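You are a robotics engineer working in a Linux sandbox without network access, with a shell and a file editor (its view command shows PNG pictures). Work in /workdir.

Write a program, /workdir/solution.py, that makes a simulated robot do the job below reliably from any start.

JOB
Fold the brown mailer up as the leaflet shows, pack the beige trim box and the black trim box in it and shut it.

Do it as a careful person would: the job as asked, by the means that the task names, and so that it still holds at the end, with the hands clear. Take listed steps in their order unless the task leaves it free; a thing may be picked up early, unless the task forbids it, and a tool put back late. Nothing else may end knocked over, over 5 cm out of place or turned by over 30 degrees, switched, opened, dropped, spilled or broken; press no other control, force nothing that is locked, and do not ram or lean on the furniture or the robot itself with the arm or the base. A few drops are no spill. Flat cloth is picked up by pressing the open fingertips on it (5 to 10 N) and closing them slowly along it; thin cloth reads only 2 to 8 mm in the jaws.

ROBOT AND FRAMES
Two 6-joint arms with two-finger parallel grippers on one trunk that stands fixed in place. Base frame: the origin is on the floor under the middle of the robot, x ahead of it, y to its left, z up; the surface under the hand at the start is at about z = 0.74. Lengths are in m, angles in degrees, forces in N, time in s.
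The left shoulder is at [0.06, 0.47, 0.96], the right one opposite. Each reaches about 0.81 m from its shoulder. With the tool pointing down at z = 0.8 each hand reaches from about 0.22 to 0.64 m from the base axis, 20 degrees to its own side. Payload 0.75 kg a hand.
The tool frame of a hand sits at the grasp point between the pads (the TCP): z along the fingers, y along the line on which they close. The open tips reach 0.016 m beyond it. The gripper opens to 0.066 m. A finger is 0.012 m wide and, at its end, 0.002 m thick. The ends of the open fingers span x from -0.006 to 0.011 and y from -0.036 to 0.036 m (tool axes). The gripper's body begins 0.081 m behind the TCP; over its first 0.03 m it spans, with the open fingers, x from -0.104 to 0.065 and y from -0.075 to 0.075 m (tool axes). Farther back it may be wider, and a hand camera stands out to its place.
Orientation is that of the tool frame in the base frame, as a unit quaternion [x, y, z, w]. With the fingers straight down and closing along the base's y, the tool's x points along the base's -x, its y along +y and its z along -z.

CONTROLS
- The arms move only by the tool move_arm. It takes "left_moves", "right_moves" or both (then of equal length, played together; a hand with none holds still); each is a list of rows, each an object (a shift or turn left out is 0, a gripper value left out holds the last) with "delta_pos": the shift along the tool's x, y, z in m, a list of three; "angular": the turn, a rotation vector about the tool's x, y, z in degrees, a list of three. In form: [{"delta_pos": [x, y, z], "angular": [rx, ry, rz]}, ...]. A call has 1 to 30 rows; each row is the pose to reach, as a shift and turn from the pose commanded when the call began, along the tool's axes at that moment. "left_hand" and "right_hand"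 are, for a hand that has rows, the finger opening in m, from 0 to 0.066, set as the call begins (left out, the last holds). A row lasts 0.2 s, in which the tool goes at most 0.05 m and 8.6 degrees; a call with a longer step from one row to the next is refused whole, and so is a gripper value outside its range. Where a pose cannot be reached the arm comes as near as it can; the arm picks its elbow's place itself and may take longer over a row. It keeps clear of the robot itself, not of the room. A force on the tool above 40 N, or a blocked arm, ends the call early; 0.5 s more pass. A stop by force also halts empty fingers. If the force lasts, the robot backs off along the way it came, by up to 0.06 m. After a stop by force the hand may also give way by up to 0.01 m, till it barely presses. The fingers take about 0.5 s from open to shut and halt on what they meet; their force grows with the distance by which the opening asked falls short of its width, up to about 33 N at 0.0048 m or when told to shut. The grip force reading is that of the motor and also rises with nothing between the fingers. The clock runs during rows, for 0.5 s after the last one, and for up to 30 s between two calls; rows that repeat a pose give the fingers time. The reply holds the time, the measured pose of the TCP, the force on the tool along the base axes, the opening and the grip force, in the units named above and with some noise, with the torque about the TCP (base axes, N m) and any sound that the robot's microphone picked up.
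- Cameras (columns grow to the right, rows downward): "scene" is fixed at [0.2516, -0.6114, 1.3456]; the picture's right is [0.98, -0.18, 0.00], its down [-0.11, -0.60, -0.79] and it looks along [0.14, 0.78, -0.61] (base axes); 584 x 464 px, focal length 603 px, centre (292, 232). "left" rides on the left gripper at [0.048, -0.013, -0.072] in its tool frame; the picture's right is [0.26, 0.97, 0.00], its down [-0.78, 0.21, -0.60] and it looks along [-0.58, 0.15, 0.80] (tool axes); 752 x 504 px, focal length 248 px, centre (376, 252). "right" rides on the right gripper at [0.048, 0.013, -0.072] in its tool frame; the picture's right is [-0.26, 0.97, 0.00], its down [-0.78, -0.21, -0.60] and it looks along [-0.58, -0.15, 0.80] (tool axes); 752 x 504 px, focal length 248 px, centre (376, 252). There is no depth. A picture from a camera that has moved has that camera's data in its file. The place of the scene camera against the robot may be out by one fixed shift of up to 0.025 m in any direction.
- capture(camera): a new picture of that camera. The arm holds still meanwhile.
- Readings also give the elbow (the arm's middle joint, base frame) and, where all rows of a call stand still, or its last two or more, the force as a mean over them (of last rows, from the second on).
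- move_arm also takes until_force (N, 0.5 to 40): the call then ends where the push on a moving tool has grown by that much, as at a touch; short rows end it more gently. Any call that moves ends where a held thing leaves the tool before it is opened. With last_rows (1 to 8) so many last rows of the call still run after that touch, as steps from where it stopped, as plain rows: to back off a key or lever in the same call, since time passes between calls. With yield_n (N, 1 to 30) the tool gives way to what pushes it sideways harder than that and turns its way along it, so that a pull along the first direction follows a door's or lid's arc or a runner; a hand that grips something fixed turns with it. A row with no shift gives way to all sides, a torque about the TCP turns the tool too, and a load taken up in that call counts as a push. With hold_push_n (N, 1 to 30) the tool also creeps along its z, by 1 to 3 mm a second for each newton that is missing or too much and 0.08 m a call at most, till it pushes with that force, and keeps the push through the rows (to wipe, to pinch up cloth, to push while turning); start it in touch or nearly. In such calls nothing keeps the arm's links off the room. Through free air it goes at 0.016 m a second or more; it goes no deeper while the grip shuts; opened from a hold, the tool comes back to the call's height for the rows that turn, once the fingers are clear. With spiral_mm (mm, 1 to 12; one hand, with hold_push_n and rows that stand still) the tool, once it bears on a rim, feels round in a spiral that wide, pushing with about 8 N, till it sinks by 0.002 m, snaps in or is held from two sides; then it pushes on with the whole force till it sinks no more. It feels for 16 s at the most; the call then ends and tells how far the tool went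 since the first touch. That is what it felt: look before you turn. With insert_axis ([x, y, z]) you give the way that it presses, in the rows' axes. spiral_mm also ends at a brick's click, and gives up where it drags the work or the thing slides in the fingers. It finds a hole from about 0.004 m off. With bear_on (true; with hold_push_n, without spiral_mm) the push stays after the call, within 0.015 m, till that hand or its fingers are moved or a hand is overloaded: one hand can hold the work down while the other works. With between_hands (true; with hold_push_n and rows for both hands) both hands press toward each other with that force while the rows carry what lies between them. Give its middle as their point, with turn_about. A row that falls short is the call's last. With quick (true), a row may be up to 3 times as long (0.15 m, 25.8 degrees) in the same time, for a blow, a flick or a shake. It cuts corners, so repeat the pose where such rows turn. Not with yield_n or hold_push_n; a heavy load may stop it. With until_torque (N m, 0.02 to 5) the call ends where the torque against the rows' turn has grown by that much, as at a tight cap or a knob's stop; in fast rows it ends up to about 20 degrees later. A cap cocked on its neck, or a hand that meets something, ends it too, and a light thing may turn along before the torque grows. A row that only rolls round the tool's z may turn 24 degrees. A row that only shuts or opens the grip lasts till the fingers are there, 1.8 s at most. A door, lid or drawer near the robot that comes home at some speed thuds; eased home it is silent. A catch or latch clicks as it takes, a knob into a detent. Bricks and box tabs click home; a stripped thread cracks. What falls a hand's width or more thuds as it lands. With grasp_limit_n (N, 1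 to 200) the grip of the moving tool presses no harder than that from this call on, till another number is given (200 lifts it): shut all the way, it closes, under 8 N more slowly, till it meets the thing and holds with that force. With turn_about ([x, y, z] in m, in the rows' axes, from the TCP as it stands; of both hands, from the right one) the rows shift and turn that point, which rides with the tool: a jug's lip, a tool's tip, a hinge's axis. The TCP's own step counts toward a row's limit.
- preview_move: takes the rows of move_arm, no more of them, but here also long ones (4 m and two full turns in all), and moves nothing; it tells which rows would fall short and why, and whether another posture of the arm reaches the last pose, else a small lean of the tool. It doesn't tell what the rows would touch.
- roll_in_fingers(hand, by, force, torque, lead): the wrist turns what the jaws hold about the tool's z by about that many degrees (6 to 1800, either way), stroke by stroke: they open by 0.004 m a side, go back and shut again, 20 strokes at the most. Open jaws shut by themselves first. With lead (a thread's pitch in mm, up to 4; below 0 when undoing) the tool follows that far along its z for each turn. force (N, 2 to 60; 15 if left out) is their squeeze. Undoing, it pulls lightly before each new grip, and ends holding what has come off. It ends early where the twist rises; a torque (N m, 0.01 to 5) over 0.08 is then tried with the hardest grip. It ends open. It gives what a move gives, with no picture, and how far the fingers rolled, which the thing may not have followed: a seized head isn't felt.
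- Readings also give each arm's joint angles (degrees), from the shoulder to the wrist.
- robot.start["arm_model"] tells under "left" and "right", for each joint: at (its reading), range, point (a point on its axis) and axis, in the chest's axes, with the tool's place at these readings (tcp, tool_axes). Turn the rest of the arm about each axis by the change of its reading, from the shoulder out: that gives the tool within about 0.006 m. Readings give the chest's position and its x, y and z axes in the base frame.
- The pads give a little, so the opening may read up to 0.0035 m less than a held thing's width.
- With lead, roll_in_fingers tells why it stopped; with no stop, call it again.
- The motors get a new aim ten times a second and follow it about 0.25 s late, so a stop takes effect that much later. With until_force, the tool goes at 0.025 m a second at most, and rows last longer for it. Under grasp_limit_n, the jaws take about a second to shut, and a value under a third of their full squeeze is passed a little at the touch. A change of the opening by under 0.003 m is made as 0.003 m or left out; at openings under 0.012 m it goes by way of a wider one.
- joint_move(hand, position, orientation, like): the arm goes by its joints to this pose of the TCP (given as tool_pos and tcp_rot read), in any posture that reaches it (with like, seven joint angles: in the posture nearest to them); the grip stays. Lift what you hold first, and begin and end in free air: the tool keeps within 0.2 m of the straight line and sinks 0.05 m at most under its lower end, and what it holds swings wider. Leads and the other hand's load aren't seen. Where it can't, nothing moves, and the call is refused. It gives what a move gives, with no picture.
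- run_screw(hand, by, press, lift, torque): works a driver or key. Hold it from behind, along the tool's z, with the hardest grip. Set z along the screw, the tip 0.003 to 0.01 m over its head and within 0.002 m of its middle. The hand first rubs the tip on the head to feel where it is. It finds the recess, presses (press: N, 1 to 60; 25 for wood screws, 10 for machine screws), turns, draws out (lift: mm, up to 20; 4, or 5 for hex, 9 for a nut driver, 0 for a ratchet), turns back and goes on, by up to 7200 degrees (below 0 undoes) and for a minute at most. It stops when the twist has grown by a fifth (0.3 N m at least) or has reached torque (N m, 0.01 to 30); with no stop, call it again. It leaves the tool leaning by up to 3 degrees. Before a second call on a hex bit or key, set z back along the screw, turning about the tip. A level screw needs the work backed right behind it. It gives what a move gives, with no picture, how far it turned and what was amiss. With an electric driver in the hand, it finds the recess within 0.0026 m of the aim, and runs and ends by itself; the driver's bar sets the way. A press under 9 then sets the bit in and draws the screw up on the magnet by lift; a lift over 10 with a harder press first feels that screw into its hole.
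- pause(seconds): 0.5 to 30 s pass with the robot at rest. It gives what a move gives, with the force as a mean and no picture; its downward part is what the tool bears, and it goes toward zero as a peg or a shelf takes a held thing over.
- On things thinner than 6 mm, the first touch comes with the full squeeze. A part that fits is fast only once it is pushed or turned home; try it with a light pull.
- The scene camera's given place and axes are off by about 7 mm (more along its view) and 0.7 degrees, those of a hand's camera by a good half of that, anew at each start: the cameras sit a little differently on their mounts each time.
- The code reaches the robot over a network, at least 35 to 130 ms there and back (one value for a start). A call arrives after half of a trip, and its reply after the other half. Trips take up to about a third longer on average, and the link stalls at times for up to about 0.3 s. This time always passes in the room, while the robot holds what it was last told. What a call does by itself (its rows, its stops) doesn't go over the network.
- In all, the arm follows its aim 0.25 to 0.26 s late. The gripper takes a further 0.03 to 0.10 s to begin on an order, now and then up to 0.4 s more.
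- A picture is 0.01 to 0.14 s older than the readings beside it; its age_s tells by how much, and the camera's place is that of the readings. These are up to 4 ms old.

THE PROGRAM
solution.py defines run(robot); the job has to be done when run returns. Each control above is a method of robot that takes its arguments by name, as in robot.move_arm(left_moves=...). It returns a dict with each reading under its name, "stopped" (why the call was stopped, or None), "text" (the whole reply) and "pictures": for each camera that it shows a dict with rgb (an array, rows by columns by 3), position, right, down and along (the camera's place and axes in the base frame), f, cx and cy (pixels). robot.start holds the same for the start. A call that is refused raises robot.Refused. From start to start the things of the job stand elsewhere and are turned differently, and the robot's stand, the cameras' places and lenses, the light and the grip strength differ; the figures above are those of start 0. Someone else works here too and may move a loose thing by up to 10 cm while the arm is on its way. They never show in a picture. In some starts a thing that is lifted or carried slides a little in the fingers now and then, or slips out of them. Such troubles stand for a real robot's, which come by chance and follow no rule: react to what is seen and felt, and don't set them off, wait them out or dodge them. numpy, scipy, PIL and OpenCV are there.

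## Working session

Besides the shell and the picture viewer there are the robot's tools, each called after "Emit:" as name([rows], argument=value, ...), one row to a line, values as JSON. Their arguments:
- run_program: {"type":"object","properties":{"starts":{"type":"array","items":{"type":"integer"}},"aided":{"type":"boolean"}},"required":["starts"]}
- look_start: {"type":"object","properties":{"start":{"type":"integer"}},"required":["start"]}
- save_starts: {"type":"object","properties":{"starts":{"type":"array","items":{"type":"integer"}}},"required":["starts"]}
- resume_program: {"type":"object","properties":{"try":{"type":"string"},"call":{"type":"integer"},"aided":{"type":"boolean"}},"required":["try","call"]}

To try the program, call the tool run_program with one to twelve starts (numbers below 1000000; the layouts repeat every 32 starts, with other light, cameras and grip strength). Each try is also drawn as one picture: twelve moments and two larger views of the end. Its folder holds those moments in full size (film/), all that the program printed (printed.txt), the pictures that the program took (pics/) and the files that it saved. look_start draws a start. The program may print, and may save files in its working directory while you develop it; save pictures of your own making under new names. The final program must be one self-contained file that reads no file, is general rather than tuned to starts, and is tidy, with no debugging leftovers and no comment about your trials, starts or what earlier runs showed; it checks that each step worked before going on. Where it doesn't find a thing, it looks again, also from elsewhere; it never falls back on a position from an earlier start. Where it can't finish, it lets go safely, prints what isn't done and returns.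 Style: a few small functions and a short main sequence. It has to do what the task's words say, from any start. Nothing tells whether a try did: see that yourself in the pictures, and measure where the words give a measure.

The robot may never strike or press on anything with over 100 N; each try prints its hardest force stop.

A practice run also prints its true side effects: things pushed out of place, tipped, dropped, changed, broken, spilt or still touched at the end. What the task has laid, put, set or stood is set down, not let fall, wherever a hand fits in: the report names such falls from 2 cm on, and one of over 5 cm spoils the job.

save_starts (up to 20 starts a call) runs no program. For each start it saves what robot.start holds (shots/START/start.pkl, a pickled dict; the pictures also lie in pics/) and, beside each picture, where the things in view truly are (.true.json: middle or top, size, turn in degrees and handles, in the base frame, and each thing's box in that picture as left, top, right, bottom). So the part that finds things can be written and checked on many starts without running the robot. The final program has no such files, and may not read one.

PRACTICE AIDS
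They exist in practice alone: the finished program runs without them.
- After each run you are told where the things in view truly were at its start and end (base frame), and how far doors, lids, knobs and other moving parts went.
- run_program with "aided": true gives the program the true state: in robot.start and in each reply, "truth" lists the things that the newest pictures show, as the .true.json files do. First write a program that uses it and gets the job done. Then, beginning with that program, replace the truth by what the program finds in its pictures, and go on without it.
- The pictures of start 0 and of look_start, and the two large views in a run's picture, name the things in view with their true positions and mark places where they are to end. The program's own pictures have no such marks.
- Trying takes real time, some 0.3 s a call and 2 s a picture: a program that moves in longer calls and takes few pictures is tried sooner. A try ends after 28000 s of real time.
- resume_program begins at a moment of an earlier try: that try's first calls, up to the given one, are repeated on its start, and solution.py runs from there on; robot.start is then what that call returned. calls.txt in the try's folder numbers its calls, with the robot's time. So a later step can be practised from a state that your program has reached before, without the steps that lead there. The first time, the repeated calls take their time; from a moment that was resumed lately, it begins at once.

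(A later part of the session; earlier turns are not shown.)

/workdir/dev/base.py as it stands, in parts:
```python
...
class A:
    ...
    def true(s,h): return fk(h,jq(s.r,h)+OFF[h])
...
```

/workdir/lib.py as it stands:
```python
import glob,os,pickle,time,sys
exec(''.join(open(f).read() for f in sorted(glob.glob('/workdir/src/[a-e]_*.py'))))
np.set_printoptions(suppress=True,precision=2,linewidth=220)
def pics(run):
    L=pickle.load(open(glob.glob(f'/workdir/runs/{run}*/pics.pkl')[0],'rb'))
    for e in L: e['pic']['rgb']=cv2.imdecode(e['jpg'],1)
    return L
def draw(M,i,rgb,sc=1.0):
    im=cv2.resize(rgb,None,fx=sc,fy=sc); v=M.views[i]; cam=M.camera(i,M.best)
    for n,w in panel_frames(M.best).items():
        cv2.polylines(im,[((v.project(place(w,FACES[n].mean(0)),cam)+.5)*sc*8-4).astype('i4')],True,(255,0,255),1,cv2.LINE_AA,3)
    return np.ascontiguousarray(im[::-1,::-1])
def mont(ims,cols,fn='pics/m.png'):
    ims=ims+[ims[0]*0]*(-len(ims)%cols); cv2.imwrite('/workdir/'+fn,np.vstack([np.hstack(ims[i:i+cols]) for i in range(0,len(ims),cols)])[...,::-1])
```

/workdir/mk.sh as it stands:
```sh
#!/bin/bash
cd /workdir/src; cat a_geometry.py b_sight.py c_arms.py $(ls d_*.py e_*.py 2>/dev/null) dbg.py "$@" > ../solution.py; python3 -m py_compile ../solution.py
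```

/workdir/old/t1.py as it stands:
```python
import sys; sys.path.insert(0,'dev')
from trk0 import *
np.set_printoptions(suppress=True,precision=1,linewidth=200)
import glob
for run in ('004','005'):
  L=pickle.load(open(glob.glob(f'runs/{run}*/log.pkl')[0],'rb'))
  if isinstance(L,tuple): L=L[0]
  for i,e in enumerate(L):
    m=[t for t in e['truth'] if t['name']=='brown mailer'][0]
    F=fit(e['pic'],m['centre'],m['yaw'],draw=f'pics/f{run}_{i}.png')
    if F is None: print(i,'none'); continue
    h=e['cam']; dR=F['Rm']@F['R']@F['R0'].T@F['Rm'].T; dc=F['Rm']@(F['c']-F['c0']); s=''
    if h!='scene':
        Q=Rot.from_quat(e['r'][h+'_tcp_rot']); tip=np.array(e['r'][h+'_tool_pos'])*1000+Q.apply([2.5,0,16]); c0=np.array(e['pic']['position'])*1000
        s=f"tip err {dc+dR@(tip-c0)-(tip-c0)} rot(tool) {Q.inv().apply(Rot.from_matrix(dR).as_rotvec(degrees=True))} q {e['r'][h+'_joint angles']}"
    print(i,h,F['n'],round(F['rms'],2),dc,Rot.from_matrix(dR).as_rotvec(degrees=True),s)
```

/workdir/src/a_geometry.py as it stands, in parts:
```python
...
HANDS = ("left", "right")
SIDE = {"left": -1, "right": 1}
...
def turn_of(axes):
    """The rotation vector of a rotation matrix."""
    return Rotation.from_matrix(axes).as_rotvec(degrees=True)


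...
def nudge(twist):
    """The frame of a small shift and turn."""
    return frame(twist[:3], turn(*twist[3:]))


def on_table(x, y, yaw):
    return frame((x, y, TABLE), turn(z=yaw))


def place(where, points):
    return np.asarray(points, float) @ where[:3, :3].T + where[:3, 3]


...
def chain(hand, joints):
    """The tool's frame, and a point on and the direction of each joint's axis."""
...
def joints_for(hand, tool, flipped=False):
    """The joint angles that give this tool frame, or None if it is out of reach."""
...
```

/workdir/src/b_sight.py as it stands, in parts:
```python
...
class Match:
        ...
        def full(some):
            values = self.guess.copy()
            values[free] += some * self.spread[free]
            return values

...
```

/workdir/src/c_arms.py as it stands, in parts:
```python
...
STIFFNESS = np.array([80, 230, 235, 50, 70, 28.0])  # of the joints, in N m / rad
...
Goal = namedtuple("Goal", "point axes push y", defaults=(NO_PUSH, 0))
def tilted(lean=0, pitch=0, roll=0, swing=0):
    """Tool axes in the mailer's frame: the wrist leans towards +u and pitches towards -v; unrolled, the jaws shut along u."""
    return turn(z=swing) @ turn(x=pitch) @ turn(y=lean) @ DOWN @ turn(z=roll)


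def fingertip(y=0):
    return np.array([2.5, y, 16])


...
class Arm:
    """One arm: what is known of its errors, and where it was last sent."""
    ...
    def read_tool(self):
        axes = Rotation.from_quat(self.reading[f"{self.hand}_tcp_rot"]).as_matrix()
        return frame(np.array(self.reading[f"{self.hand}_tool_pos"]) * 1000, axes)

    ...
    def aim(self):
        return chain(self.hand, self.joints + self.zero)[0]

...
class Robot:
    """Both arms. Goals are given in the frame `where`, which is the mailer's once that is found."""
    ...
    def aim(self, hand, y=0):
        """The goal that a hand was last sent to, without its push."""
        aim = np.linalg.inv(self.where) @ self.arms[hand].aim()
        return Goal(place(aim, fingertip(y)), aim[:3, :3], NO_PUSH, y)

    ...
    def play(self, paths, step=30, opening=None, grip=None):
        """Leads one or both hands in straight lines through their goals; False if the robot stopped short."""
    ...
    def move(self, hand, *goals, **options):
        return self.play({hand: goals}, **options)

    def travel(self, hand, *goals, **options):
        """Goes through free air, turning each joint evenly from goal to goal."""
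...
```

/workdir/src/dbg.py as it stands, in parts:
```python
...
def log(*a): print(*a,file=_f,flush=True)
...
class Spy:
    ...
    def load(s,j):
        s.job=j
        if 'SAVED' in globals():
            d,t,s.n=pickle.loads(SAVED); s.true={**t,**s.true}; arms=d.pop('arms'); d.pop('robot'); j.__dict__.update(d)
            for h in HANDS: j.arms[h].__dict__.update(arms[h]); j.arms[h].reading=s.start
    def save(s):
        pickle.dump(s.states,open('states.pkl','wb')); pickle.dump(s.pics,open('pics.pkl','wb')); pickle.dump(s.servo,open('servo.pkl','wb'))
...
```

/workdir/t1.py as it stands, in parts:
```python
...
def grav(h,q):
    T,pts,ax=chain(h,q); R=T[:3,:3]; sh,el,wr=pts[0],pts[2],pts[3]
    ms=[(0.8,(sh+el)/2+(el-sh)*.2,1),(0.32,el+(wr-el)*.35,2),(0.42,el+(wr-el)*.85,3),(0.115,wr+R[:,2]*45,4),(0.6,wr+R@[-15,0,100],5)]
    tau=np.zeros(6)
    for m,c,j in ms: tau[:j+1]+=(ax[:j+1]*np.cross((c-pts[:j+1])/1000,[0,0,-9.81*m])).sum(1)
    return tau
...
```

```bash
cd /workdir; cat > t3.py <<'EOF'
from t1 import *
for st in (18,8,26):
    SV=pickle.load(open(f'runs/081_start{st}/servo.pkl','rb'))
    for h in HANDS:
        S=[k for k in SV if k['h']==h]
        E=np.array([k['q']-k['cmd'] for k in S]); G=np.array([grav(h,k['q']) for k in S]); D=np.array([k['dir'] for k in S])
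        print(st,h,len(S),'qp-q',np.abs(np.array([k['qp']-k['q'] for k in S])).max(0))
        for j in range(6):
            A=np.c_[np.ones(len(S)),np.degrees(G[:,j]/STIFFNESS[j]),D[:,j]]
            c=np.linalg.lstsq(A,E[:,j],rcond=1e-6)[0]; c2=np.linalg.lstsq(A[:,1:],E[:,j],rcond=1e-6)[0]
            print('  q%d'%(j+1),'rms %.2f'%E[:,j].std(),'fit',c,'res %.2f'%(E[:,j]-A@c).std(),'| no const',c2,'res %.2f'%np.sqrt(((E[:,j]-A[:,1:]@c2)**2).mean()), 'Grange',G[:,j].min().round(2),G[:,j].max().round(2))
EOF
python3 t3.py
```

```text
18 left 16 qp-q [0.09 0.09 0.15 0.2  0.16 0.2 ]
  q1 rms 0.27 fit [-0.04  0.   -0.26] res 0.10 | no const [ 0.   -0.25] res 0.11 Grange 0.0 0.0
  q2 rms 0.66 fit [-0.95  0.57 -0.71] res 0.25 | no const [ 0.01 -0.61] res 0.31 Grange 3.12 8.71
  q3 rms 0.45 fit [-0.77  1.45 -0.31] res 0.22 | no const [ 0.44 -0.34] res 0.25 Grange 2.15 3.55
  q4 rms 0.44 fit [ 0.35 -0.75  0.16] res 0.35 | no const [-1.61  0.09] res 0.47 Grange -0.34 0.32
  q5 rms 0.47 fit [ 0.06 -1.82 -0.16] res 0.27 | no const [-1.81 -0.17] res 0.27 Grange -0.41 0.27
  q6 rms 0.64 fit [-0.11 -6.79 -0.5 ] res 0.30 | no const [-7.48 -0.52] res 0.31 Grange -0.03 0.08
18 right 17 qp-q [0.06 0.09 0.17 0.43 0.17 0.51]
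  q1 rms 0.19 fit [ 0.04  0.   -0.17] res 0.08 | no const [ 0.   -0.17] res 0.09 Grange 0.0 0.0
  q2 rms 0.66 fit [-1.32  1.05 -0.78] res 0.11 | no const [ 0.27 -0.63] res 0.24 Grange 3.4 8.83
  q3 rms 0.40 fit [-0.2   0.01 -0.34] res 0.20 | no const [-0.25 -0.35] res 0.20 Grange 2.22 3.55
  q4 rms 0.34 fit [-0.73 -0.22 -0.24] res 0.26 | no const [ 1.67 -0.07] res 0.68 Grange -0.34 0.32
  q5 rms 0.33 fit [ 0.16  0.88 -0.1 ] res 0.26 | no const [ 0.94 -0.13] res 0.31 Grange -0.38 0.26
  q6 rms 0.50 fit [ 0.37  0.74 -0.34] res 0.34 | no const [ 3.49 -0.23] res 0.46 Grange -0.03 0.07
8 left 14 qp-q [0.11 0.18 0.31 0.23 0.28 0.26]
  q1 rms 0.38 fit [ 0.06  0.   -0.35] res 0.13 | no const [ 0.   -0.35] res 0.15 Grange 0.0 0.0
  q2 rms 0.51 fit [-0.65  0.58 -0.65] res 0.08 | no const [ 0.16 -0.54] res 0.11 Grange 3.9 8.05
  q3 rms 0.58 fit [-1.11  1.26 -0.5 ] res 0.16 | no const [-0.22 -0.56] res 0.20 Grange 2.29 3.53
  q4 rms 0.23 fit [-0.22 -0.03 -0.04] res 0.22 | no const [0.52 0.  ] res 0.27 Grange -0.42 0.24
  q5 rms 0.15 fit [ 0.16  0.08 -0.01] res 0.15 | no const [-0.08 -0.05] res 0.21 Grange -0.36 0.33
  q6 rms 0.54 fit [ 0.09  2.04 -0.43] res 0.27 | no const [ 2.65 -0.43] res 0.28 Grange -0.03 0.08
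8 right 15 qp-q [0.06 0.11 0.17 0.17 0.21 0.19]
  q1 rms 0.20 fit [-0.07  0.   -0.13] res 0.16 | no const [ 0.   -0.13] res 0.17 Grange 0.0 0.0
  q2 rms 0.86 fit [ 0.8   0.17 -0.83] res 0.22 | no const [ 0.55 -0.79] res 0.25 Grange 3.84 9.35
  q3 rms 0.55 fit [-3.43  4.79 -0.36] res 0.36 | no const [ 0.82 -0.4 ] res 0.38 Grange 3.19 3.73
  q4 rms 0.33 fit [-1.16  0.91 -0.17] res 0.13 | no const [ 2.72 -0.1 ] res 1.09 Grange -0.41 0.33
  q5 rms 0.22 fit [-0.18  1.01 -0.15] res 0.14 | no const [ 0.24 -0.12] res 0.19 Grange -0.11 0.33
  q6 rms 0.34 fit [ 0.18 -1.79 -0.32] res 0.17 | no const [-0.47 -0.28] res 0.23 Grange -0.03 0.07
26 left 15 qp-q [0.06 0.09 0.07 0.28 0.13 0.34]
  q1 rms 0.39 fit [ 0.05  0.   -0.37] res 0.16 | no const [ 0.   -0.36] res 0.16 Grange 0.0 0.0
  q2 rms 0.35 fit [-0.15  0.18 -0.34] res 0.15 | no const [ 0.04 -0.31] res 0.16 Grange 2.17 5.88
  q3 rms 0.43 fit [-0.41  0.58 -0.42] res 0.16 | no const [-0.02 -0.42] res 0.18 Grange 1.67 3.32
  q4 rms 0.34 fit [-0.22 -0.62  0.09] res 0.29 | no const [0.2  0.17] res 0.32 Grange -0.33 0.24
  q5 rms 0.15 fit [ 0.18 -0.42 -0.13] res 0.12 | no const [-0.52 -0.1 ] res 0.22 Grange -0.47 0.33
  q6 rms 0.49 fit [ 0.19 -3.59 -0.44] res 0.29 | no const [-2.22 -0.37] res 0.33 Grange -0.03 0.08
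26 right 15 qp-q [0.08 0.11 0.19 0.27 0.25 0.26]
  q1 rms 0.28 fit [ 0.04  0.   -0.27] res 0.08 | no const [ 0.   -0.27] res 0.09 Grange 0.0 0.0
  q2 rms 0.71 fit [-1.52  0.8  -0.79] res 0.13 | no const [ 0.09 -0.75] res 0.15 Grange 7.36 9.45
  q3 rms 0.52 fit [ 2.8  -2.91 -0.48] res 0.27 | no const [ 0.26 -0.43] res 0.29 Grange 3.33 3.84
  q4 rms 0.22 fit [-0.21  0.31 -0.11] res 0.17 | no const [ 0.53 -0.11] res 0.27 Grange -0.32 0.35
  q5 rms 0.32 fit [-0.14  1.2  -0.14] res 0.26 | no const [ 0.62 -0.13] res 0.28 Grange -0.13 0.37
  q6 rms 0.45 fit [ 0.06 -0.55 -0.38] res 0.26 | no const [-0.02 -0.37] res 0.26 Grange -0.03 0.07
```

```bash
cd /workdir; ls shots/0 shots/0/pics; python3 - <<'EOF'
import json,glob
for s in range(32):
    T={};B={}
    for f in glob.glob(f'shots/{s}/pics/*.true.json'):
        d=json.load(open(f)); d=d if isinstance(d,list) else d.get('things',d)
        for t in d:
            if t['name']=='trim box': B[tuple(t['centre'])]=t
            else: T[t['name']]=t
    if s==0: print([k for k in T if 'mailer' not in k])
    m=T['brown mailer']
    print(s,'M',[round(c*1000) for c in m['centre'][:2]],m['yaw'],'B',[(round(k[0]*1000),round(k[1]*1000),b['yaw']) for k,b in B.items()],[(k[:8],[round(c*1000) for c in t.get('centre',t.get('top'))[:2]]) for k,t in T.items() if 'mailer' not in k and 'inside' not in k])
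EOF
cat old/t9.py
```

```text
shots/0:
pics
start.pkl

shots/0/pics:
000_left.json
000_left.png
000_left.true.json
000_right.json
000_right.png
000_right.true.json
000_scene.json
000_scene.png
000_scene.true.json
[]
0 M [292, 108] -54.0 B [(363, -187, 141.0), (513, -157, -22.0)] []
1 M [408, 197] -64.0 B [(273, -27, 86.0), (450, -159, 84.0)] []
2 M [251, 39] -76.0 B [(553, -153, 59.0), (429, -139, -111.0)] []
3 M [311, 169] -79.0 B [(324, -138, 88.0), (571, -9, 165.0)] []
4 M [288, 56] -59.0 B [(534, -176, 15.0), (293, -234, 121.0)] []
5 M [348, 153] -80.0 B [(457, -207, 89.0), (517, -63, 147.0)] []
6 M [332, 98] -100.0 B [(410, -209, 123.0), (511, -203, 163.0)] []
7 M [318, 105] -125.0 B [(284, -199, -11.0), (384, -236, 145.0)] [('medium s', [590, -480])]
8 M [422, 200] -85.0 B [(629, -150, -124.0), (507, -65, 72.0)] [('medium s', [690, -540])]
9 M [322, 83] -81.0 B [(277, -190, -19.0), (493, -132, -99.0)] []
10 M [282, 125] -121.0 B [(501, -251, 128.0), (342, -176, 48.0)] [('medium s', [590, -480])]
11 M [296, 89] -114.0 B [(347, -278, -159.0), (344, -180, 18.0)] []
12 M [338, 80] -84.0 B [(431, -259, 145.0), (541, -118, 164.0)] []
13 M [311, 225] -110.0 B [(379, -127, -168.0), (517, -83, 145.0)] []
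14 M [362, 132] -70.0 B [(346, -213, 75.0), (439, -205, -1.0)] []
15 M [331, 123] -84.0 B [(568, -108, -69.0), (523, -224, 166.0)] []
16 M [264, 39] -70.0 B [(491, -92, 123.0), (456, -331, 160.0)] []
17 M [256, 90] -75.0 B [(272, -228, 147.0), (516, -139, -110.0)] []
18 M [350, 3] -99.0 B [(355, -294, -82.0), (471, -305, 148.0)] []
19 M [251, 96] -116.0 B [(358, -185, -106.0), (455, -153, -142.0)] []
20 M [275, 54] -91.0 B [(490, -169, -123.0), (482, -305, 89.0)] [('medium s', [590, -640])]
21 M [328, 49] -63.0 B [(407, -302, -152.0), (580, -131, -148.0)] []
22 M [342, 136] -69.0 B [(319, -121, 74.0), (507, -180, 139.0)] []
23 M [341, 137] -81.0 B [(403, -116, -160.0), (586, -190, 122.0)] []
24 M [327, 186] -81.0 B [(351, -182, -160.0), (540, 16, 161.0)] []
25 M [309, 178] -60.0 B [(505, -64, -11.0), (612, -94, 131.0)] [('medium s', [640, -540])]
26 M [293, 254] -103.0 B [(306, -128, -74.0), (420, -83, -80.0)] []
27 M [310, 184] -79.0 B [(270, -117, -12.0), (479, -106, -52.0)] []
28 M [398, 156] -76.0 B [(375, -126, 148.0), (488, -164, -48.0)] []
29 M [276, 192] -100.0 B [(524, 13, 52.0), (479, -135, 50.0)] []
30 M [321, -24] -93.0 B [(307, -342, -115.0), (462, -269, -169.0)] []
31 M [356, 139] -114.0 B [(288, -219, -157.0), (451, -151, -96.0)] []
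import sys; sys.path.insert(0,'dev')
from trk0 import *
out={}
S=1
def top(pic,R,c,z=0):
    Y,X=np.meshgrid(np.arange(100,-600,-2.),np.arange(800,100,-2.))
    P=np.stack([X,Y,np.full_like(X,740+z)],-1)-c
    q=P@R; d=np.maximum(q[...,2],1)
    return cv2.remap(pic['rgb'],(pic['f']*q[...,0]/d+pic['cx']-.5).astype('f4'),(pic['f']*q[...,1]/d+pic['cy']-.5).astype('f4'),cv2.INTER_LINEAR)
ims=[]
for s in range(32):
    st=pickle.load(open(f'shots/{s}/start.pkl','rb')); m=None
    for c in ('scene','left','right'):
        for t in json.load(open(f'shots/{s}/pics/000_{c}.true.json'))['things']:
            if t['name']=='brown mailer': m=t
    views=[]
    for c in ('scene','right'):
        pic=st['pictures'][c]; f=fit(pic,m['centre'],m['yaw'])
        if f is None or f['n']<60: R,p=cam(pic)
        else: R=f['Rm']@f['R']; p=f['Rm']@f['c']+[m['centre'][0]*1000,m['centre'][1]*1000,740]
        views.append(top(pic,R,p))
    g=[(v[...,1].astype(int)-v[...,0]>12)&(v[...,1].astype(int)-v[...,2]>8)&(v[...,1]>70) for v in views]
    G=g[0]|g[1]; col=G[100:250].sum(0); ye=100-2*np.where(col>25)[0].max(); row=G[:,:max(30,(100-ye)//2)].sum(1); xe=800-2*np.where(row>15)[0].max()
    b=[(v[...,2].astype(int)-v[...,0]>22)&(v[...,2].astype(int)-v[...,1]>12) for v in views]
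    k=(100-ye)//2; r=[800-2*np.where(x[:,k+3:k+12].sum(1)>3)[0] for x in b]
    print(s,'edge y',ye,'front x',xe,'blank',m['centre'][:2],[(a.min(),a.max()) if len(a) else None for a in r])
    im=np.hstack(views).copy(); cv2.putText(im,str(s),(5,25),0,0.9,(255,255,255),2)
    for x in (300,400,500): cv2.line(im,(0,(800-x)//2),(700,(800-x)//2),(255,255,0),1)
    for y in (-200,-300,-400):
        for o in (0,350): cv2.line(im,(o+(100-y)//2,0),(o+(100-y)//2,350),(255,255,0),1)
    ims.append(im)
cv2.imwrite('pics/m.png',np.vstack([np.hstack([ims[i] for i in r]) for r in ((1,5),(13,26),(0,7))])[...,::-1])
```

```bash
cd /workdir; python3 - <<'EOF'
import cv2,numpy as np
ims=[cv2.resize(cv2.imread(f'shots/{s}/pics/000_scene.png'),None,fx=.8,fy=.8) for s in (13,26,29,8,18,3)]
cv2.imwrite('pics/m.png',np.vstack([np.hstack(ims[:3]),np.hstack(ims[3:])]))
EOF
```

```text
(no output)
```

View /workdir/pics/m.png

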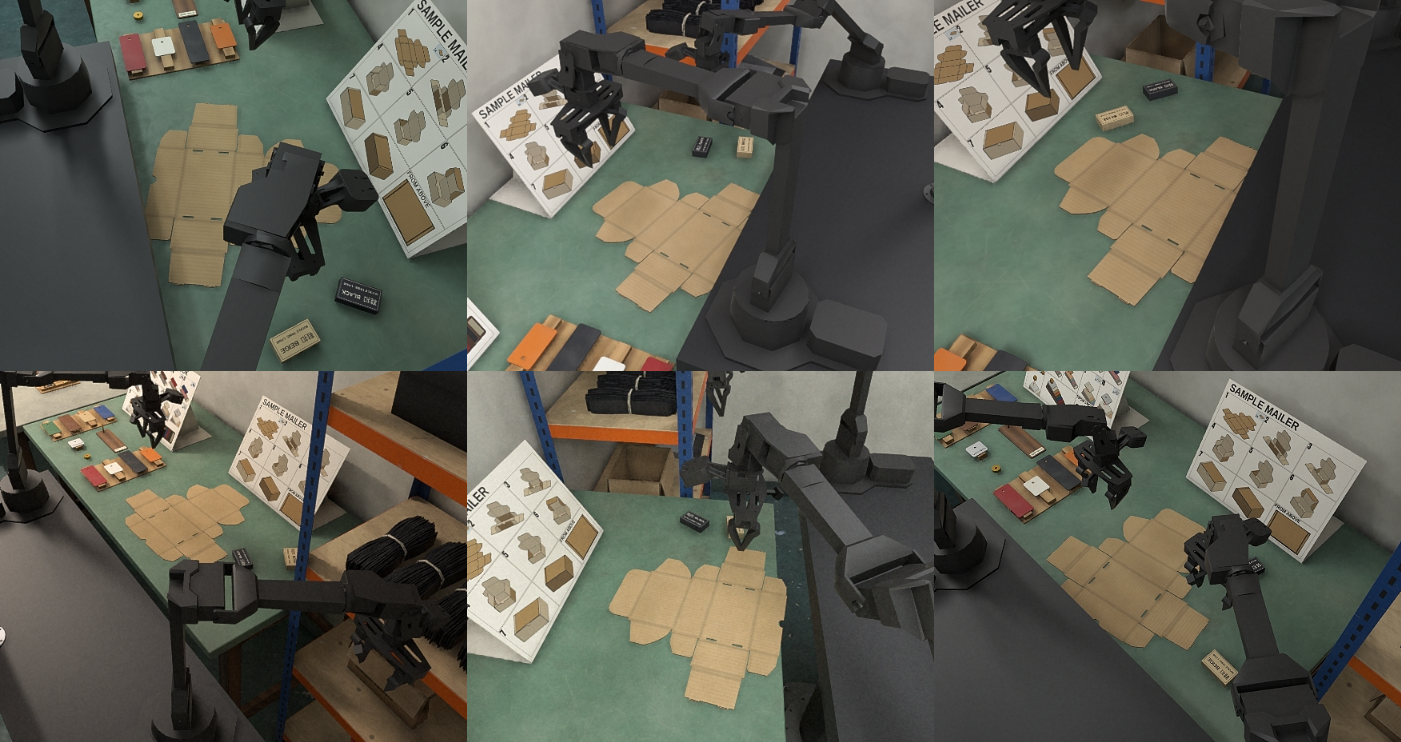

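```bash
cd /workdir; python3 old/t9.py 2>&1 | awk '{print $1,$4,$7}' | tr '\n' ';'
```

```text
0 -330 174;1 -228 216;2 -330 242;3 -276 206;4 -326 186;5 -276 240;6 -378 198;7 -332 230;8 -296 246;9 -280 194;10 -334 216;11 -382 180;12 -332 196;13 -230 194;14 -328 196;15 -330 240;16 -430 228;17 -378 224;18 -432 242;19 -280 204;20 -380 194;21 -380 192;22 -278 204;23 -332 240;24 -276 194;25 -286 220;26 -230 208;27 -276 206;28 -278 242;29 -228 208;30 -432 222;31 -334 206;
```

```bash
cd /workdir; cat > t3.py <<'EOF'
from t1 import *
from scipy.optimize import minimize
D=[]
for st in (18,8,26):
    SV=pickle.load(open(f'runs/081_start{st}/servo.pkl','rb'))
    for h in HANDS:
        S=[k for k in SV if k['h']==h]
        for k in S:
            T,pts,ax=chain(h,k['q']); k['J']=np.radians(np.cross(ax,place(T,fingertip())-pts))
            k['G']=grav(h,k['q'])
            k['G2']=np.cross(ax,place(T,(-15,0,-100))-pts)[:,2]/-100
        D.append(S)
def runf(j,p,key,full=False):
    f0,f1,s0,s1,s2,s3,qn,rn=p; ll=0; out=[]
    for S in D:
        x=np.array([0,0,f0,f1]); P=np.diag([s0,s1,s2,s3])**2.; o=[]
        for k in S:
            G=k[key][j]; d=k['dir'][j]; H=np.array([1,G,d,d*abs(G)]); P[0,0]+=qn**2
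            e=(k['cmd']-k['q'])[j]-H@x; v=H@P@H+rn**2; K=P@H/v; x=x+K*e; P=P-np.outer(K,H@P); ll+=e*e/v+np.log(v); o.append(e)
        out.append(o)
    return out if full else ll
for key in ('G','G2'):
    E=[]
    for j in range(6):
        r=minimize(lambda p:runf(j,p,key),[.3,0.0,.3,.1,.1,.02,.05,.15],method='Powell',options=dict(maxiter=6))
        o=runf(j,r.x,key,True); E.append(o); print(key,j+1,np.round(np.r_[r.x[:2],abs(r.x[2:])],3).tolist(),'ll %.0f'%r.fun,'late rms %.2f'%np.sqrt(np.mean(np.concatenate([x[6:] for x in o])**2)),'G max',max(abs(k[key][j]) for S in D for k in S).round(2))
    for i,S in enumerate(D):
        print([round(float(np.linalg.norm(np.array([E[j][i][n] for j in range(6)])@S[n]['J']))) for n in range(len(S))])
EOF
python3 t3.py
```

```text
G 1 [0.255, 0.0, 0.0, 0.1, 0.079, 0.02, 0.021, 0.124] ll -269 late rms 0.11 G max 0.0
G 2 [0.087, 0.081, 0.303, 0.095, 0.008, 0.0, 0.031, 0.18] ll -181 late rms 0.21 G max 9.45
G 3 [0.577, -0.051, 0.0, 0.119, 0.0, 0.0, 0.001, 0.274] ll -127 late rms 0.26 G max 3.84
G 4 [-0.011, 0.34, 0.573, 0.567, 0.138, 0.0, 0.067, 0.254] ll -106 late rms 0.32 G max 0.42
G 5 [0.113, 0.022, 0.106, 0.785, 0.0, 0.0, 0.029, 0.228] ll -154 late rms 0.27 G max 0.47
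G 6 [0.365, 1.04, 0.136, 7.36, 0.0, 2.906, 0.044, 0.277] ll -107 late rms 0.37 G max 0.08
[6, 3, 3, 3, 2, 2, 3, 2, 1, 3, 1, 1, 4, 2, 2, 2]
[1, 6, 4, 3, 1, 0, 4, 2, 2, 3, 2, 2, 2, 2, 3, 4, 3]
[6, 2, 2, 4, 3, 1, 1, 3, 3, 2, 2, 3, 2, 3]
[8, 4, 2, 5, 8, 5, 3, 4, 5, 3, 3, 0, 1, 5, 4]
[2, 2, 1, 4, 3, 2, 1, 1, 2, 2, 1, 2, 1, 1, 2]
[2, 1, 2, 2, 1, 3, 2, 2, 1, 2, 2, 1, 1, 2, 1]
G2 1 [0.255, 0.0, 0.0, 0.1, 0.079, 0.02, 0.021, 0.124] ll -269 late rms 0.11 G max 0.0
G2 2 [-0.083, 0.153, 0.343, 0.146, 0.004, 0.0, 0.042, 0.183] ll -174 late rms 0.22 G max 6.45
G2 3 [0.555, -0.048, 0.017, 0.121, 0.0, 0.0, 0.0, 0.275] ll -126 late rms 0.27 G max 3.61
G2 4 [-0.011, 0.217, 0.574, 0.355, 0.14, 0.0, 0.068, 0.254] ll -106 late rms 0.32 G max 0.66
G2 5 [0.112, 0.02, 0.107, 0.5, 0.0, 0.0, 0.03, 0.228] ll -154 late rms 0.27 G max 0.73
G2 6 [0.365, 0.612, 0.136, 4.332, 0.0, 1.71, 0.044, 0.277] ll -107 late rms 0.37 G max 0.13
[6, 3, 3, 3, 2, 3, 3, 2, 1, 3, 1, 2, 4, 2, 2, 3]
[1, 6, 5, 3, 1, 0, 4, 2, 1, 2, 1, 2, 1, 2, 2, 3, 3]
[5, 2, 2, 4, 3, 1, 1, 3, 3, 2, 2, 3, 2, 3]
[8, 4, 4, 6, 7, 6, 3, 4, 5, 2, 2, 0, 1, 6, 4]
[2, 2, 1, 4, 3, 2, 1, 1, 2, 2, 1, 2, 1, 1, 2]
[2, 1, 3, 2, 2, 3, 2, 2, 1, 2, 2, 1, 1, 1, 1]
```

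```bash
cd /workdir; cat > t4.py <<'EOF'
from t1 import *
for st in (18,8):
    SV=pickle.load(open(f'runs/081_start{st}/servo.pkl','rb')); L=pickle.load(open(f'runs/081_start{st}/pics.pkl','rb'))
    for e in L[12:]:
        sv=[k for k in SV if k['n']<e['n'] and k['h']==e['h']][-1]; pv=[k for k in SV if k['n']<sv['n'] and k['h']==e['h']][-1]
        print(st,e['h'][0],'dq',e['q']-sv['q'],'cmd-q',sv['cmd']-sv['q'],'speed',((sv['des']-pv['des'])/sv['rows']).round(1))
EOF
python3 t4.py
```

```text
18 r dq [ 0.   0.1 -0.1  0.   0.   0. ] cmd-q [ 0.09  0.08 -0.17  0.45 -0.17  0.31] speed [ 0.7  2.4 -3.4 -0.4  1.3  0.9]
18 r dq [ 0.  -0.1  0.  -0.1  0.   0.1] cmd-q [ 0.11 -1.65  0.52  0.29 -0.43  0.2 ] speed [ 2.3 -1.   3.2 -3.3 -2.8  3.4]
18 r dq [ 0.   0.1 -0.1  0.1  0.1  0. ] cmd-q [-0.12  0.02  0.15  1.02 -0.28 -0.76] speed [-2.3  0.3 -0.5  3.4  0.2 -1.4]
18 r dq [ 0.  -0.2  0.1  0.   0.   0. ] cmd-q [-0.17 -0.85  0.63  0.82  0.06 -0.69] speed [0. 0. 0. 0. 0. 0.]
18 r dq [ 0.   0.   0.   0.   0.  -0.2] cmd-q [-0.13  0.39 -0.07  0.37  0.02 -0.76] speed [-0.2  0.2 -0.5 -0.4  0.1 -3.4]
18 r dq [ 0.1  0.   0.  -0.1  0.   0. ] cmd-q [ 0.33  0.17 -0.18  0.44 -0.21  0.22] speed [ 1.   0.1 -1.5 -2.8  0.3  3.5]
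18 r dq [ 0.   0.   0.  -0.1  0.  -0.2] cmd-q [ 0.02 -1.42  0.75  0.95 -0.71 -1.12] speed [ 1.  -0.2  0.3 -1.7 -0.2 -1.1]
18 r dq [ 0.  -0.1  0.1 -0.2  0.   0.3] cmd-q [-0.26 -0.75  0.34  1.4   0.16 -0.89] speed [0. 0. 0. 0. 0. 0.]
18 r dq [0.  0.  0.  0.  0.1 0. ] cmd-q [-0.26  0.5  -0.55  0.69  0.44 -0.47] speed [0. 0. 0. 0. 0. 0.]
18 r dq [0.  0.  0.  0.  0.  0.2] cmd-q [ 0.07 -0.18  0.21  0.55 -0.29  0.29] speed [ 1.   1.4 -3.4 -3.2  2.7  3.5]
18 r dq [0.  0.  0.1 0.1 0.  0. ] cmd-q [-0.27 -0.82  0.79  0.92 -0.02 -1.07] speed [-1.5 -0.8  2.8  3.4 -1.2 -2.8]
18 r dq [ 0.   0.   0.  -0.1  0.   0. ] cmd-q [ 0.27 -1.18 -0.3   0.38 -0.77  0.24] speed [0. 0. 0. 0. 0. 0.]
8 r dq [ 0.   0.  -0.1  0.   0.1  0. ] cmd-q [ 0.18 -0.59 -1.04  1.05  0.17  0.3 ] speed [ 0.6  2.  -3.3 -0.7  2.   0.8]
8 r dq [ 0.   0.   0.3 -0.4 -0.5  0.2] cmd-q [ 0.08 -0.11 -1.54  0.46  0.09  0.18] speed [ 2.4  0.8  0.  -3.5 -1.9  2.9]
8 r dq [0.  0.  0.  0.3 0.  0. ] cmd-q [-0.07 -1.04  0.    1.63 -0.14 -0.48] speed [-2.2 -0.   0.2  3.4 -0.  -0.6]
8 r dq [0. 0. 0. 0. 0. 0.] cmd-q [ 0.54 -1.83  0.01  1.56  0.23 -0.41] speed [ 0.1 -0.3  1.4  2.  -1.5 -3.4]
8 r dq [ 0.   0.1 -0.1  0.   0.1 -0.2] cmd-q [-0.02 -0.24 -0.76  1.58  0.33 -0.81] speed [-0.2  0.4 -0.7 -0.4  0.3 -3.5]
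8 r dq [ 0.   0.  -0.1 -0.2  0.1  0.1] cmd-q [ 0.11 -2.16 -1.08  1.    0.33  0.21] speed [ 0.9 -0.2 -1.3 -3.5  1.6  3.4]
8 r dq [ 0.   0.  -0.1  0.   0.2  0. ] cmd-q [ 0.15 -2.05 -0.74  1.06  0.12 -0.26] speed [ 0.9 -0.1  0.2 -1.4 -0.1 -1.7]
8 r dq [ 0.  -0.1  0.   0.1  0.   0. ] cmd-q [-0.04 -2.17 -0.17  1.32 -0.19  0.39] speed [0. 0. 0. 0. 0. 0.]
8 r dq [ 0.   0.1 -0.1  0.   0.   0. ] cmd-q [-0.07 -0.46 -1.05  1.31  0.   -0.1 ] speed [-0.3  0.6 -0.8  0.5  0.5 -3.4]
8 r dq [ 0.   0.   0.  -0.2  0.3  0.1] cmd-q [ 0.27 -2.04 -0.32  0.95  0.23  0.19] speed [ 1.  -0.8  0.2 -3.5  3.2  2.6]
8 r dq [0.  0.  0.  0.1 0.  0. ] cmd-q [ 0.26 -0.28 -0.09  1.69  0.21 -0.14] speed [-1.1  0.2  0.9  3.4 -1.6 -1.7]
8 r dq [ 0.   0.  -0.2  0.   0.1  0. ] cmd-q [ 0.28 -1.99 -1.77  0.81  0.23 -0.13] speed [ 1.2 -0.1 -0.7 -3.4  0.3  0.1]
```

```bash
cd /workdir; cat > src/x_srv.py <<'EOF'
def run(robot):
    global FRICTION
    FRICTION=FRICTION*0
    spy=Spy(robot); bot=Robot(spy); spy.load(bot)
    try:
        bot.where=on_table(350,100,-90); back=np.linalg.inv(bot.where); a=bot.aim('right'); p=place(bot.where,a.point)
        if p[1]<-400: bot.move('right',Goal(place(back,(215,p[1],1000)),a.axes),Goal(place(back,(215,-200,1000)),a.axes))
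        bot.travel('left',Goal((-200,0,150),tilted(-20)))
        bot.travel('right',Goal((200,0,150),tilted(20)))
        for k in list(range(20))+list(range(20,-1,-1))+list(range(12)):
            bot.play({h:[Goal(np.array([SIDE[h]*(200-5*k),k,150-2*k]),tilted(SIDE[h]*(20+k),k*.6,k))]*3 for h in HANDS})
    finally: spy.save()
EOF
./mk.sh x_srv.py
```

```text
(no output)
```

Emit:
run_program(starts=[8], aided=true)

```text
start 8: the program ran to its end; ended at 73 s after 56 calls; force stops 0; side effects: none; picture: runs/082_start8/film.png
truly, at the start (base frame, m): brown mailer middle [0.422, 0.2, 0.741], turned -85.0 degrees; trim box middle [0.629, -0.15, 0.75], turned -124.0 degrees; brown mailer inside top [0.426, 0.2, 0.743], turned -85.0 degrees; trim box middle [0.507, -0.065, 0.75], turned 72.0 degrees; brown mailer left outer wall middle [0.412, 0.32, 0.741], turned to -0.0 degrees (shut 90.0, open 0.0); brown mailer left wall top middle [0.41, 0.354, 0.741], turned to 0.0 degrees (shut 90.0, open 0.0); brown mailer left back ear middle [0.497, 0.315, 0.741], turned to 0.0 degrees (shut 90.0, open 0.0); brown mailer left inner wall middle [0.407, 0.388, 0.741], turned to 0.0 degrees (shut 90.0, open 0.0); brown mailer left front ear middle [0.329, 0.302, 0.741], turned to -0.0 degrees (shut 90.0, open 0.0); brown mailer back wall middle [0.507, 0.207, 0.741], turned to -0.0 degrees (shut 90.0, open 0.0); brown mailer front wall middle [0.337, 0.193, 0.741], turned to 0.0 degrees (shut 90.0, open 0.0); brown mailer left lid wing middle [0.583, 0.314, 0.741], turned to 0.0 degrees (shut 90.0, open 0.0); brown mailer lid middle [0.591, 0.214, 0.741], turned to -0.0 degrees (shut 90.0, open 0.0); brown mailer right back ear middle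 [0.515, 0.098, 0.741], turned to 0.0 degrees (shut 90.0, open 0.0); brown mailer right outer wall middle [0.432, 0.08, 0.741], turned to -0.0 degrees (shut 90.0, open 0.0); medium strap bundle middle [0.69, -0.54, 0.978], turned -2.0 degrees
truly, at the end (base frame, m): brown mailer middle [0.422, 0.2, 0.741], turned -85.0 degrees; trim box middle [0.629, -0.15, 0.75], turned -124.0 degrees; brown mailer inside top [0.426, 0.2, 0.743], turned -85.0 degrees; trim box middle [0.507, -0.065, 0.75], turned 72.0 degrees; brown mailer left front ear middle [0.329, 0.302, 0.741], turned to -0.0 degrees (shut 90.0, open 0.0); brown mailer front wall middle [0.337, 0.193, 0.741], turned to 0.0 degrees (shut 90.0, open 0.0); brown mailer left outer wall middle [0.412, 0.32, 0.741], turned to -0.0 degrees (shut 90.0, open 0.0); brown mailer right inner wall middle [0.437, 0.012, 0.741], turned to 0.0 degrees (shut 90.0, open 0.0); brown mailer left wall top middle [0.41, 0.354, 0.741], turned to 0.0 degrees (shut 90.0, open 0.0); brown mailer right wall top middle [0.435, 0.046, 0.741], turned to 0.0 degrees (shut 90.0, open 0.0); brown mailer right front ear middle [0.347, 0.085, 0.741], turned to -0.0 degrees (shut 90.0, open 0.0); brown mailer left inner wall middle [0.407, 0.388, 0.741], turned to 0.0 degrees (shut 90.0, open 0.0); brown mailer right outer wall middle [0.432, 0.08, 0.741], turned to -0.0 degrees (shut 90.0, open 0.0); brown mailer left back ear middle [0.497, 0.315, 0.741], turned to 0.0 degrees (shut 90.0, open 0.0); brown mailer back wall middle [0.507, 0.207, 0.741], turned to -0.0 degrees (shut 90.0, open 0.0); brown mailer right back ear middle [0.515, 0.098, 0.741], turned to 0.0 degrees (shut 90.0, open 0.0)
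truly, parts that move: brown mailer left outer wall turns from 90 (shut) to 0 (open) degrees: -0 at the start, -0 to -0 on the way, -0 at the end; brown mailer left wall top turns from 90 (shut) to 0 (open) degrees: 0 at the start, 0 to 0 on the way, 0 at the end; brown mailer left back ear turns from 90 (shut) to 0 (open) degrees: 0 at the start, 0 to 0 on the way, 0 at the end; brown mailer left inner wall turns from 90 (shut) to 0 (open) degrees: 0 at the start, 0 to 0 on the way, 0 at the end; brown mailer left front ear turns from 90 (shut) to 0 (open) degrees: -0 at the start, -0 to -0 on the way, -0 at the end; brown mailer back wall turns from 90 (shut) to 0 (open) degrees: -0 at the start, -0 to -0 on the way, -0 at the end; brown mailer front wall turns from 90 (shut) to 0 (open) degrees: 0 at the start, 0 to 0 on the way, 0 at the end; brown mailer left lid wing turns from 90 (shut) to 0 (open) degrees: 0 at the start, 0 to 0 on the way, 0 at the end
```

```bash
cd /workdir; cat > plot.py <<'EOF'
import cv2,numpy as np
def plot(series,W=440,H=260,title='',ylim=None):
    im=np.full((H,W,3),255,'u1'); X=np.concatenate([s[0] for s in series]); Y=np.concatenate([s[1] for s in series]); x0,x1=X.min(),X.max()+1e-9; y0,y1=ylim or (Y.min(),Y.max()+1e-9)
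    for k,(x,y) in enumerate(series):
        p=np.c_[30+(np.array(x)-x0)/(x1-x0)*(W-40),H-20-(np.array(y)-y0)/(y1-y0)*(H-40)].astype('i4'); c=[(200,0,0),(0,140,0),(0,0,220),(0,150,200),(150,0,150)][k%5]
        cv2.polylines(im,[p],False,c,1,cv2.LINE_AA); [cv2.circle(im,tuple(map(int,q)),2,c,-1) for q in p]
    cv2.putText(im,f'{title} x {x0:.1f}..{x1:.1f} y {y0:.2f}..{y1:.2f}',(5,14),0,.45,(0,0,0),1,cv2.LINE_AA); return im
EOF
cat > t4.py <<'EOF'
from lib import *; from plot import plot
SV=pickle.load(open(glob.glob('runs/082*/servo.pkl')[0],'rb')); ims=[]
for h in HANDS:
    S=[k for k in SV if k['h']==h][-52:]; q=np.array([k['cmd'] for k in S]); e=np.array([k['cmd']-k['qp'] for k in S])
    for j in range(6): ims.append(plot([(q[a:b,j],e[a:b,j]) for a,b in ((0,20),(19,40),(39,52))],title=f'{h} q{j+1}'))
mont(ims,3)
EOF
python3 t4.py
```

```text
(no output)
```

View /workdir/pics/m.png

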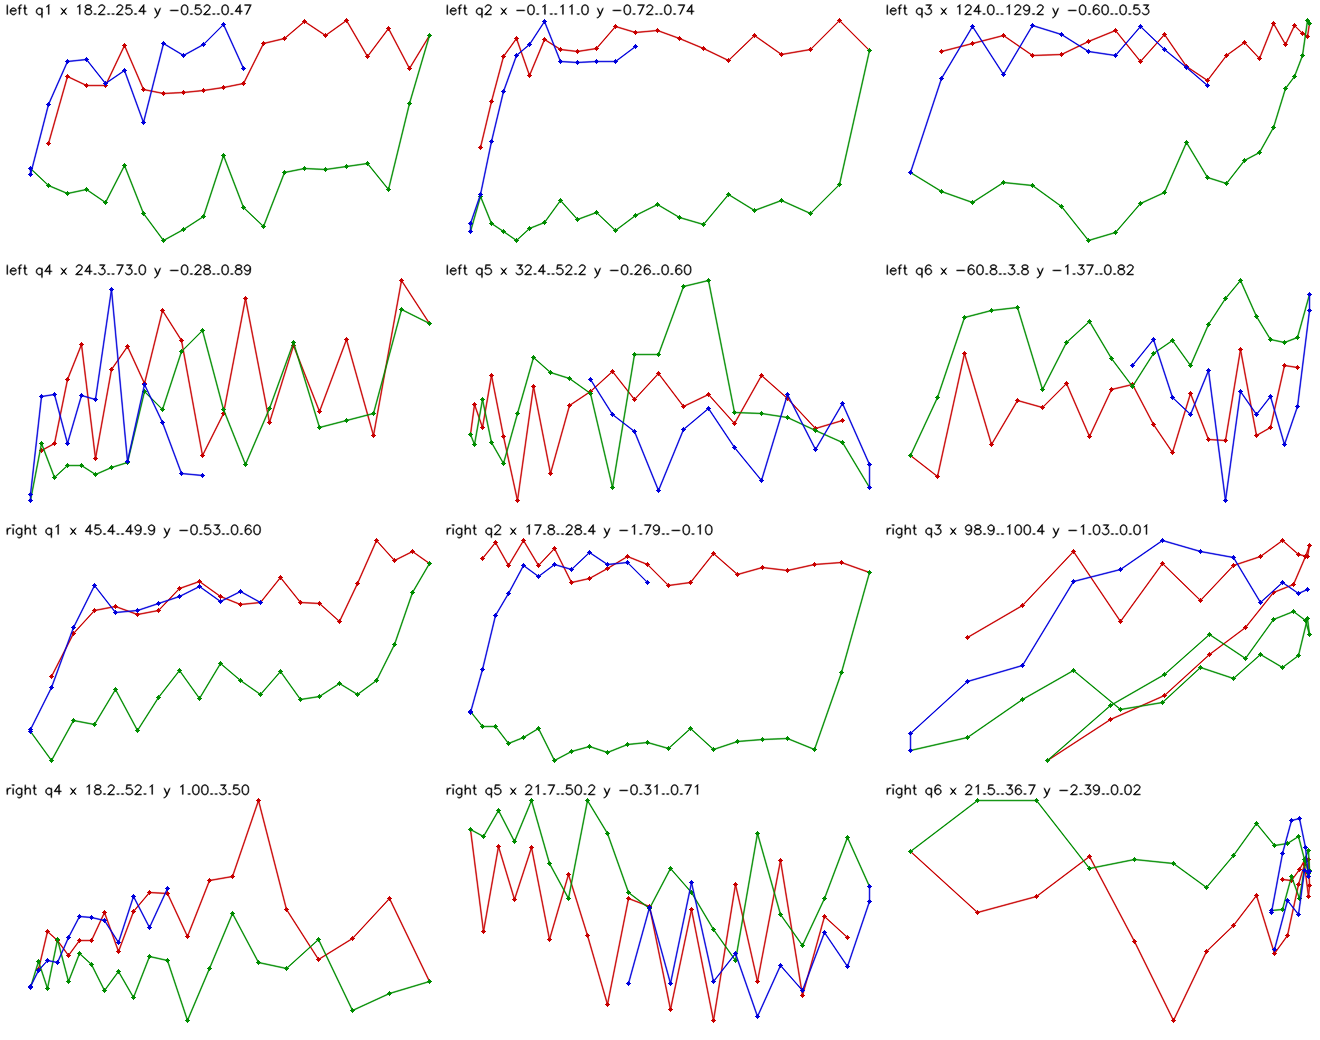

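```bash
cd /workdir; cat > t4.py <<'EOF'
from t1 import *
for run,st in (('081',18),('081',8),('082',8),('081',26)):
    SV=pickle.load(open(f'runs/{run}_start{st}/servo.pkl','rb')); s0=pickle.load(open(f'shots/{st}/start.pkl','rb'))
    for h in HANDS:
        a=Arm(h,s0); T0=a.read_tool(); S=[k for k in SV if k['h']==h]
        def res(x,S=S):
            X=T0@nudge(x[:6])@np.linalg.inv(T0); r=[]
            for k in S:
                c=joints_for(h,X@chain(h,k['cmd'])[0]); G=grav(h,k['q']); d=k['dir']
                r+=list(c-k['q']-x[6:12]*d-x[12:18]*np.degrees(G/STIFFNESS)-[0,x[18]*abs(G[1])*d[1],0,0,0,0])
            return np.r_[r,x[:6]/[100,100,100,20,20,20],x[12:18]/1.,(x[18]-.08)*5]
        s=least_squares(res,np.zeros(19)); dev=turn_of(T0[:3,:3].T@np.diag([-1,1,-1.]))
        print(run,st,h,'start',T0[:3,3].round(1),'to down',dev,'| fit',s.x[:3].round(1),s.x[3:6],'rms',s.fun[:-13].reshape(-1,6).std(0),'\n      fr',s.x[6:12],s.x[18].round(3),'grav',s.x[12:18])
EOF
python3 t4.py; python3 -c "
import pickle;print(pickle.load(open('/workdir/shots/8/start.pkl','rb'))['text'])"
```

```text
081 18 left start [352.3  12.4 990.2] to down [ 1.26 -0.8  -0.34] | fit [ 0.2  0.6 -7.8] [ 0.96 -0.52 -0.02] rms [0.11 0.13 0.21 0.22 0.19 0.2 ] 
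      fr [0.29 0.08 0.36 0.17 0.16 0.39] 0.092 grav [-0.   -0.46 -0.23 -0.15  0.    0.09]
081 18 right start [ 414.7 -348.1 1071.1] to down [-0.34 -0.92  0.23] | fit [ 0.   0.5 -4.5] [ 0.03 -0.65 -0.02] rms [0.08 0.11 0.16 0.21 0.17 0.26] 
      fr [0.2  0.12 0.4  0.16 0.16 0.38] 0.086 grav [ 0.   -0.44 -0.21 -0.16 -0.07  0.05]
081 8 left start [ 425.8  304.5 1012. ] to down [ 0.46 -1.15 -0.23] | fit [-0.6 -0.4 -2.8] [-0.06 -0.35  0.1 ] rms [0.13 0.09 0.17 0.15 0.15 0.23] 
      fr [0.35 0.17 0.6  0.09 0.02 0.4 ] 0.069 grav [ 0.   -0.32 -0.21 -0.02  0.03 -0.07]
081 8 right start [ 361.5 -671.3 1024.7] to down [ 0.8  -1.26 -0.11] | fit [-1.8 -0.8 -8. ] [ 1.44 -0.31 -0.06] rms [0.08 0.2  0.19 0.13 0.14 0.18] 
      fr [0.19 0.57 0.41 0.13 0.14 0.25] 0.029 grav [-0.   -0.29 -0.28 -0.03 -0.18  0.13]
082 8 left start [ 425.8  304.5 1012. ] to down [ 0.46 -1.15 -0.23] | fit [-2.  -0.9 -2.8] [ 0.   -0.49  0.11] rms [0.13 0.18 0.13 0.26 0.15 0.32] 
      fr [0.28 0.14 0.34 0.1  0.03 0.36] 0.085 grav [ 0.   -0.02 -0.62  0.    0.14 -0.  ]
082 8 right start [ 361.5 -671.3 1024.7] to down [ 0.8  -1.26 -0.11] | fit [-0.9 -1.  -8. ] [ 1.83 -0.01 -0.06] rms [0.1  0.17 0.17 0.3  0.17 0.27] 
      fr [0.26 0.37 0.27 0.27 0.15 0.31] 0.04 grav [-0.   -0.08  0.03  0.04 -0.32 -0.  ]
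081 26 left start [ 417.8  402.3 1058.5] to down [ 0.23 -1.03  0.11] | fit [-0.2 -0.2 -4.7] [ 0.14 -0.71  0.04] rms [0.09 0.1  0.14 0.26 0.12 0.25] 
      fr [0.36 0.03 0.43 0.16 0.11 0.37] 0.083 grav [ 0.   -0.47 -0.37 -0.07 -0.04  0.08]
081 26 right start [351.9   8.7 960.7] to down [-1.15 -0.8   0.34] | fit [-0.4  0.8  1.5] [ 0.07 -0.19  0.01] rms [0.09 0.13 0.24 0.17 0.26 0.25] 
      fr [0.28 0.18 0.46 0.12 0.13 0.4 ] 0.067 grav [-0.    0.05 -0.54 -0.16 -0.26  0.01]
t: 0.0
left_tool_pos: [0.4258, 0.3045, 1.012]
left_tcp_rot: [0.002, 1.0, 0.004, -0.01]
left_wrist_force: [-0.4, 0.5, 0.2]
left_torque: [-0.02, 0.0, -0.02]
left_opening: 0.066
left_gripper_force: 0.0
left_joint angles: [24.4, 9.4, 0.0, 87.1, 0.0, 84.7, 24.2]
left_elbow: [0.158, 0.425, 1.246]
right_tool_pos: [0.3615, -0.6713, 1.0247]
right_tcp_rot: [0.001, 1.0, 0.007, -0.011]
right_wrist_force: [0.2, 0.6, 0.0]
right_torque: [0.05, 0.02, -0.02]
right_opening: 0.066
right_gripper_force: 0.1
right_joint angles: [-33.7, 1.9, 0.0, 94.4, 0.0, 85.1, -33.7]
right_elbow: [0.1181, -0.5092, 1.258]
chest position: [0.0, -0.0, 0.9598]
chest axes: [[1.0, 0.0, 0.0], [0.0, 1.0, 0.0], [0.0, 0.0, 1.0]]
```

```bash
cd /workdir; python3 - <<'EOF'
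s=open('src/x_cal.py').read()
s=s.replace("""    try:
""","""    try:
        for h,a in bot.arms.items():
            r=robot.joint_move(hand=h,position=list(a.sent[:3,3]/1000),orientation=list(Rotation.from_matrix(a.sent[:3,:3]).as_quat()),like=list(a.reading[h+'_joint angles'])); log(r['text'])
""",1)
open('src/x_cal2.py','w').write(s)
EOF
./mk.sh x_cal2.py
```

```text
(no output)
```

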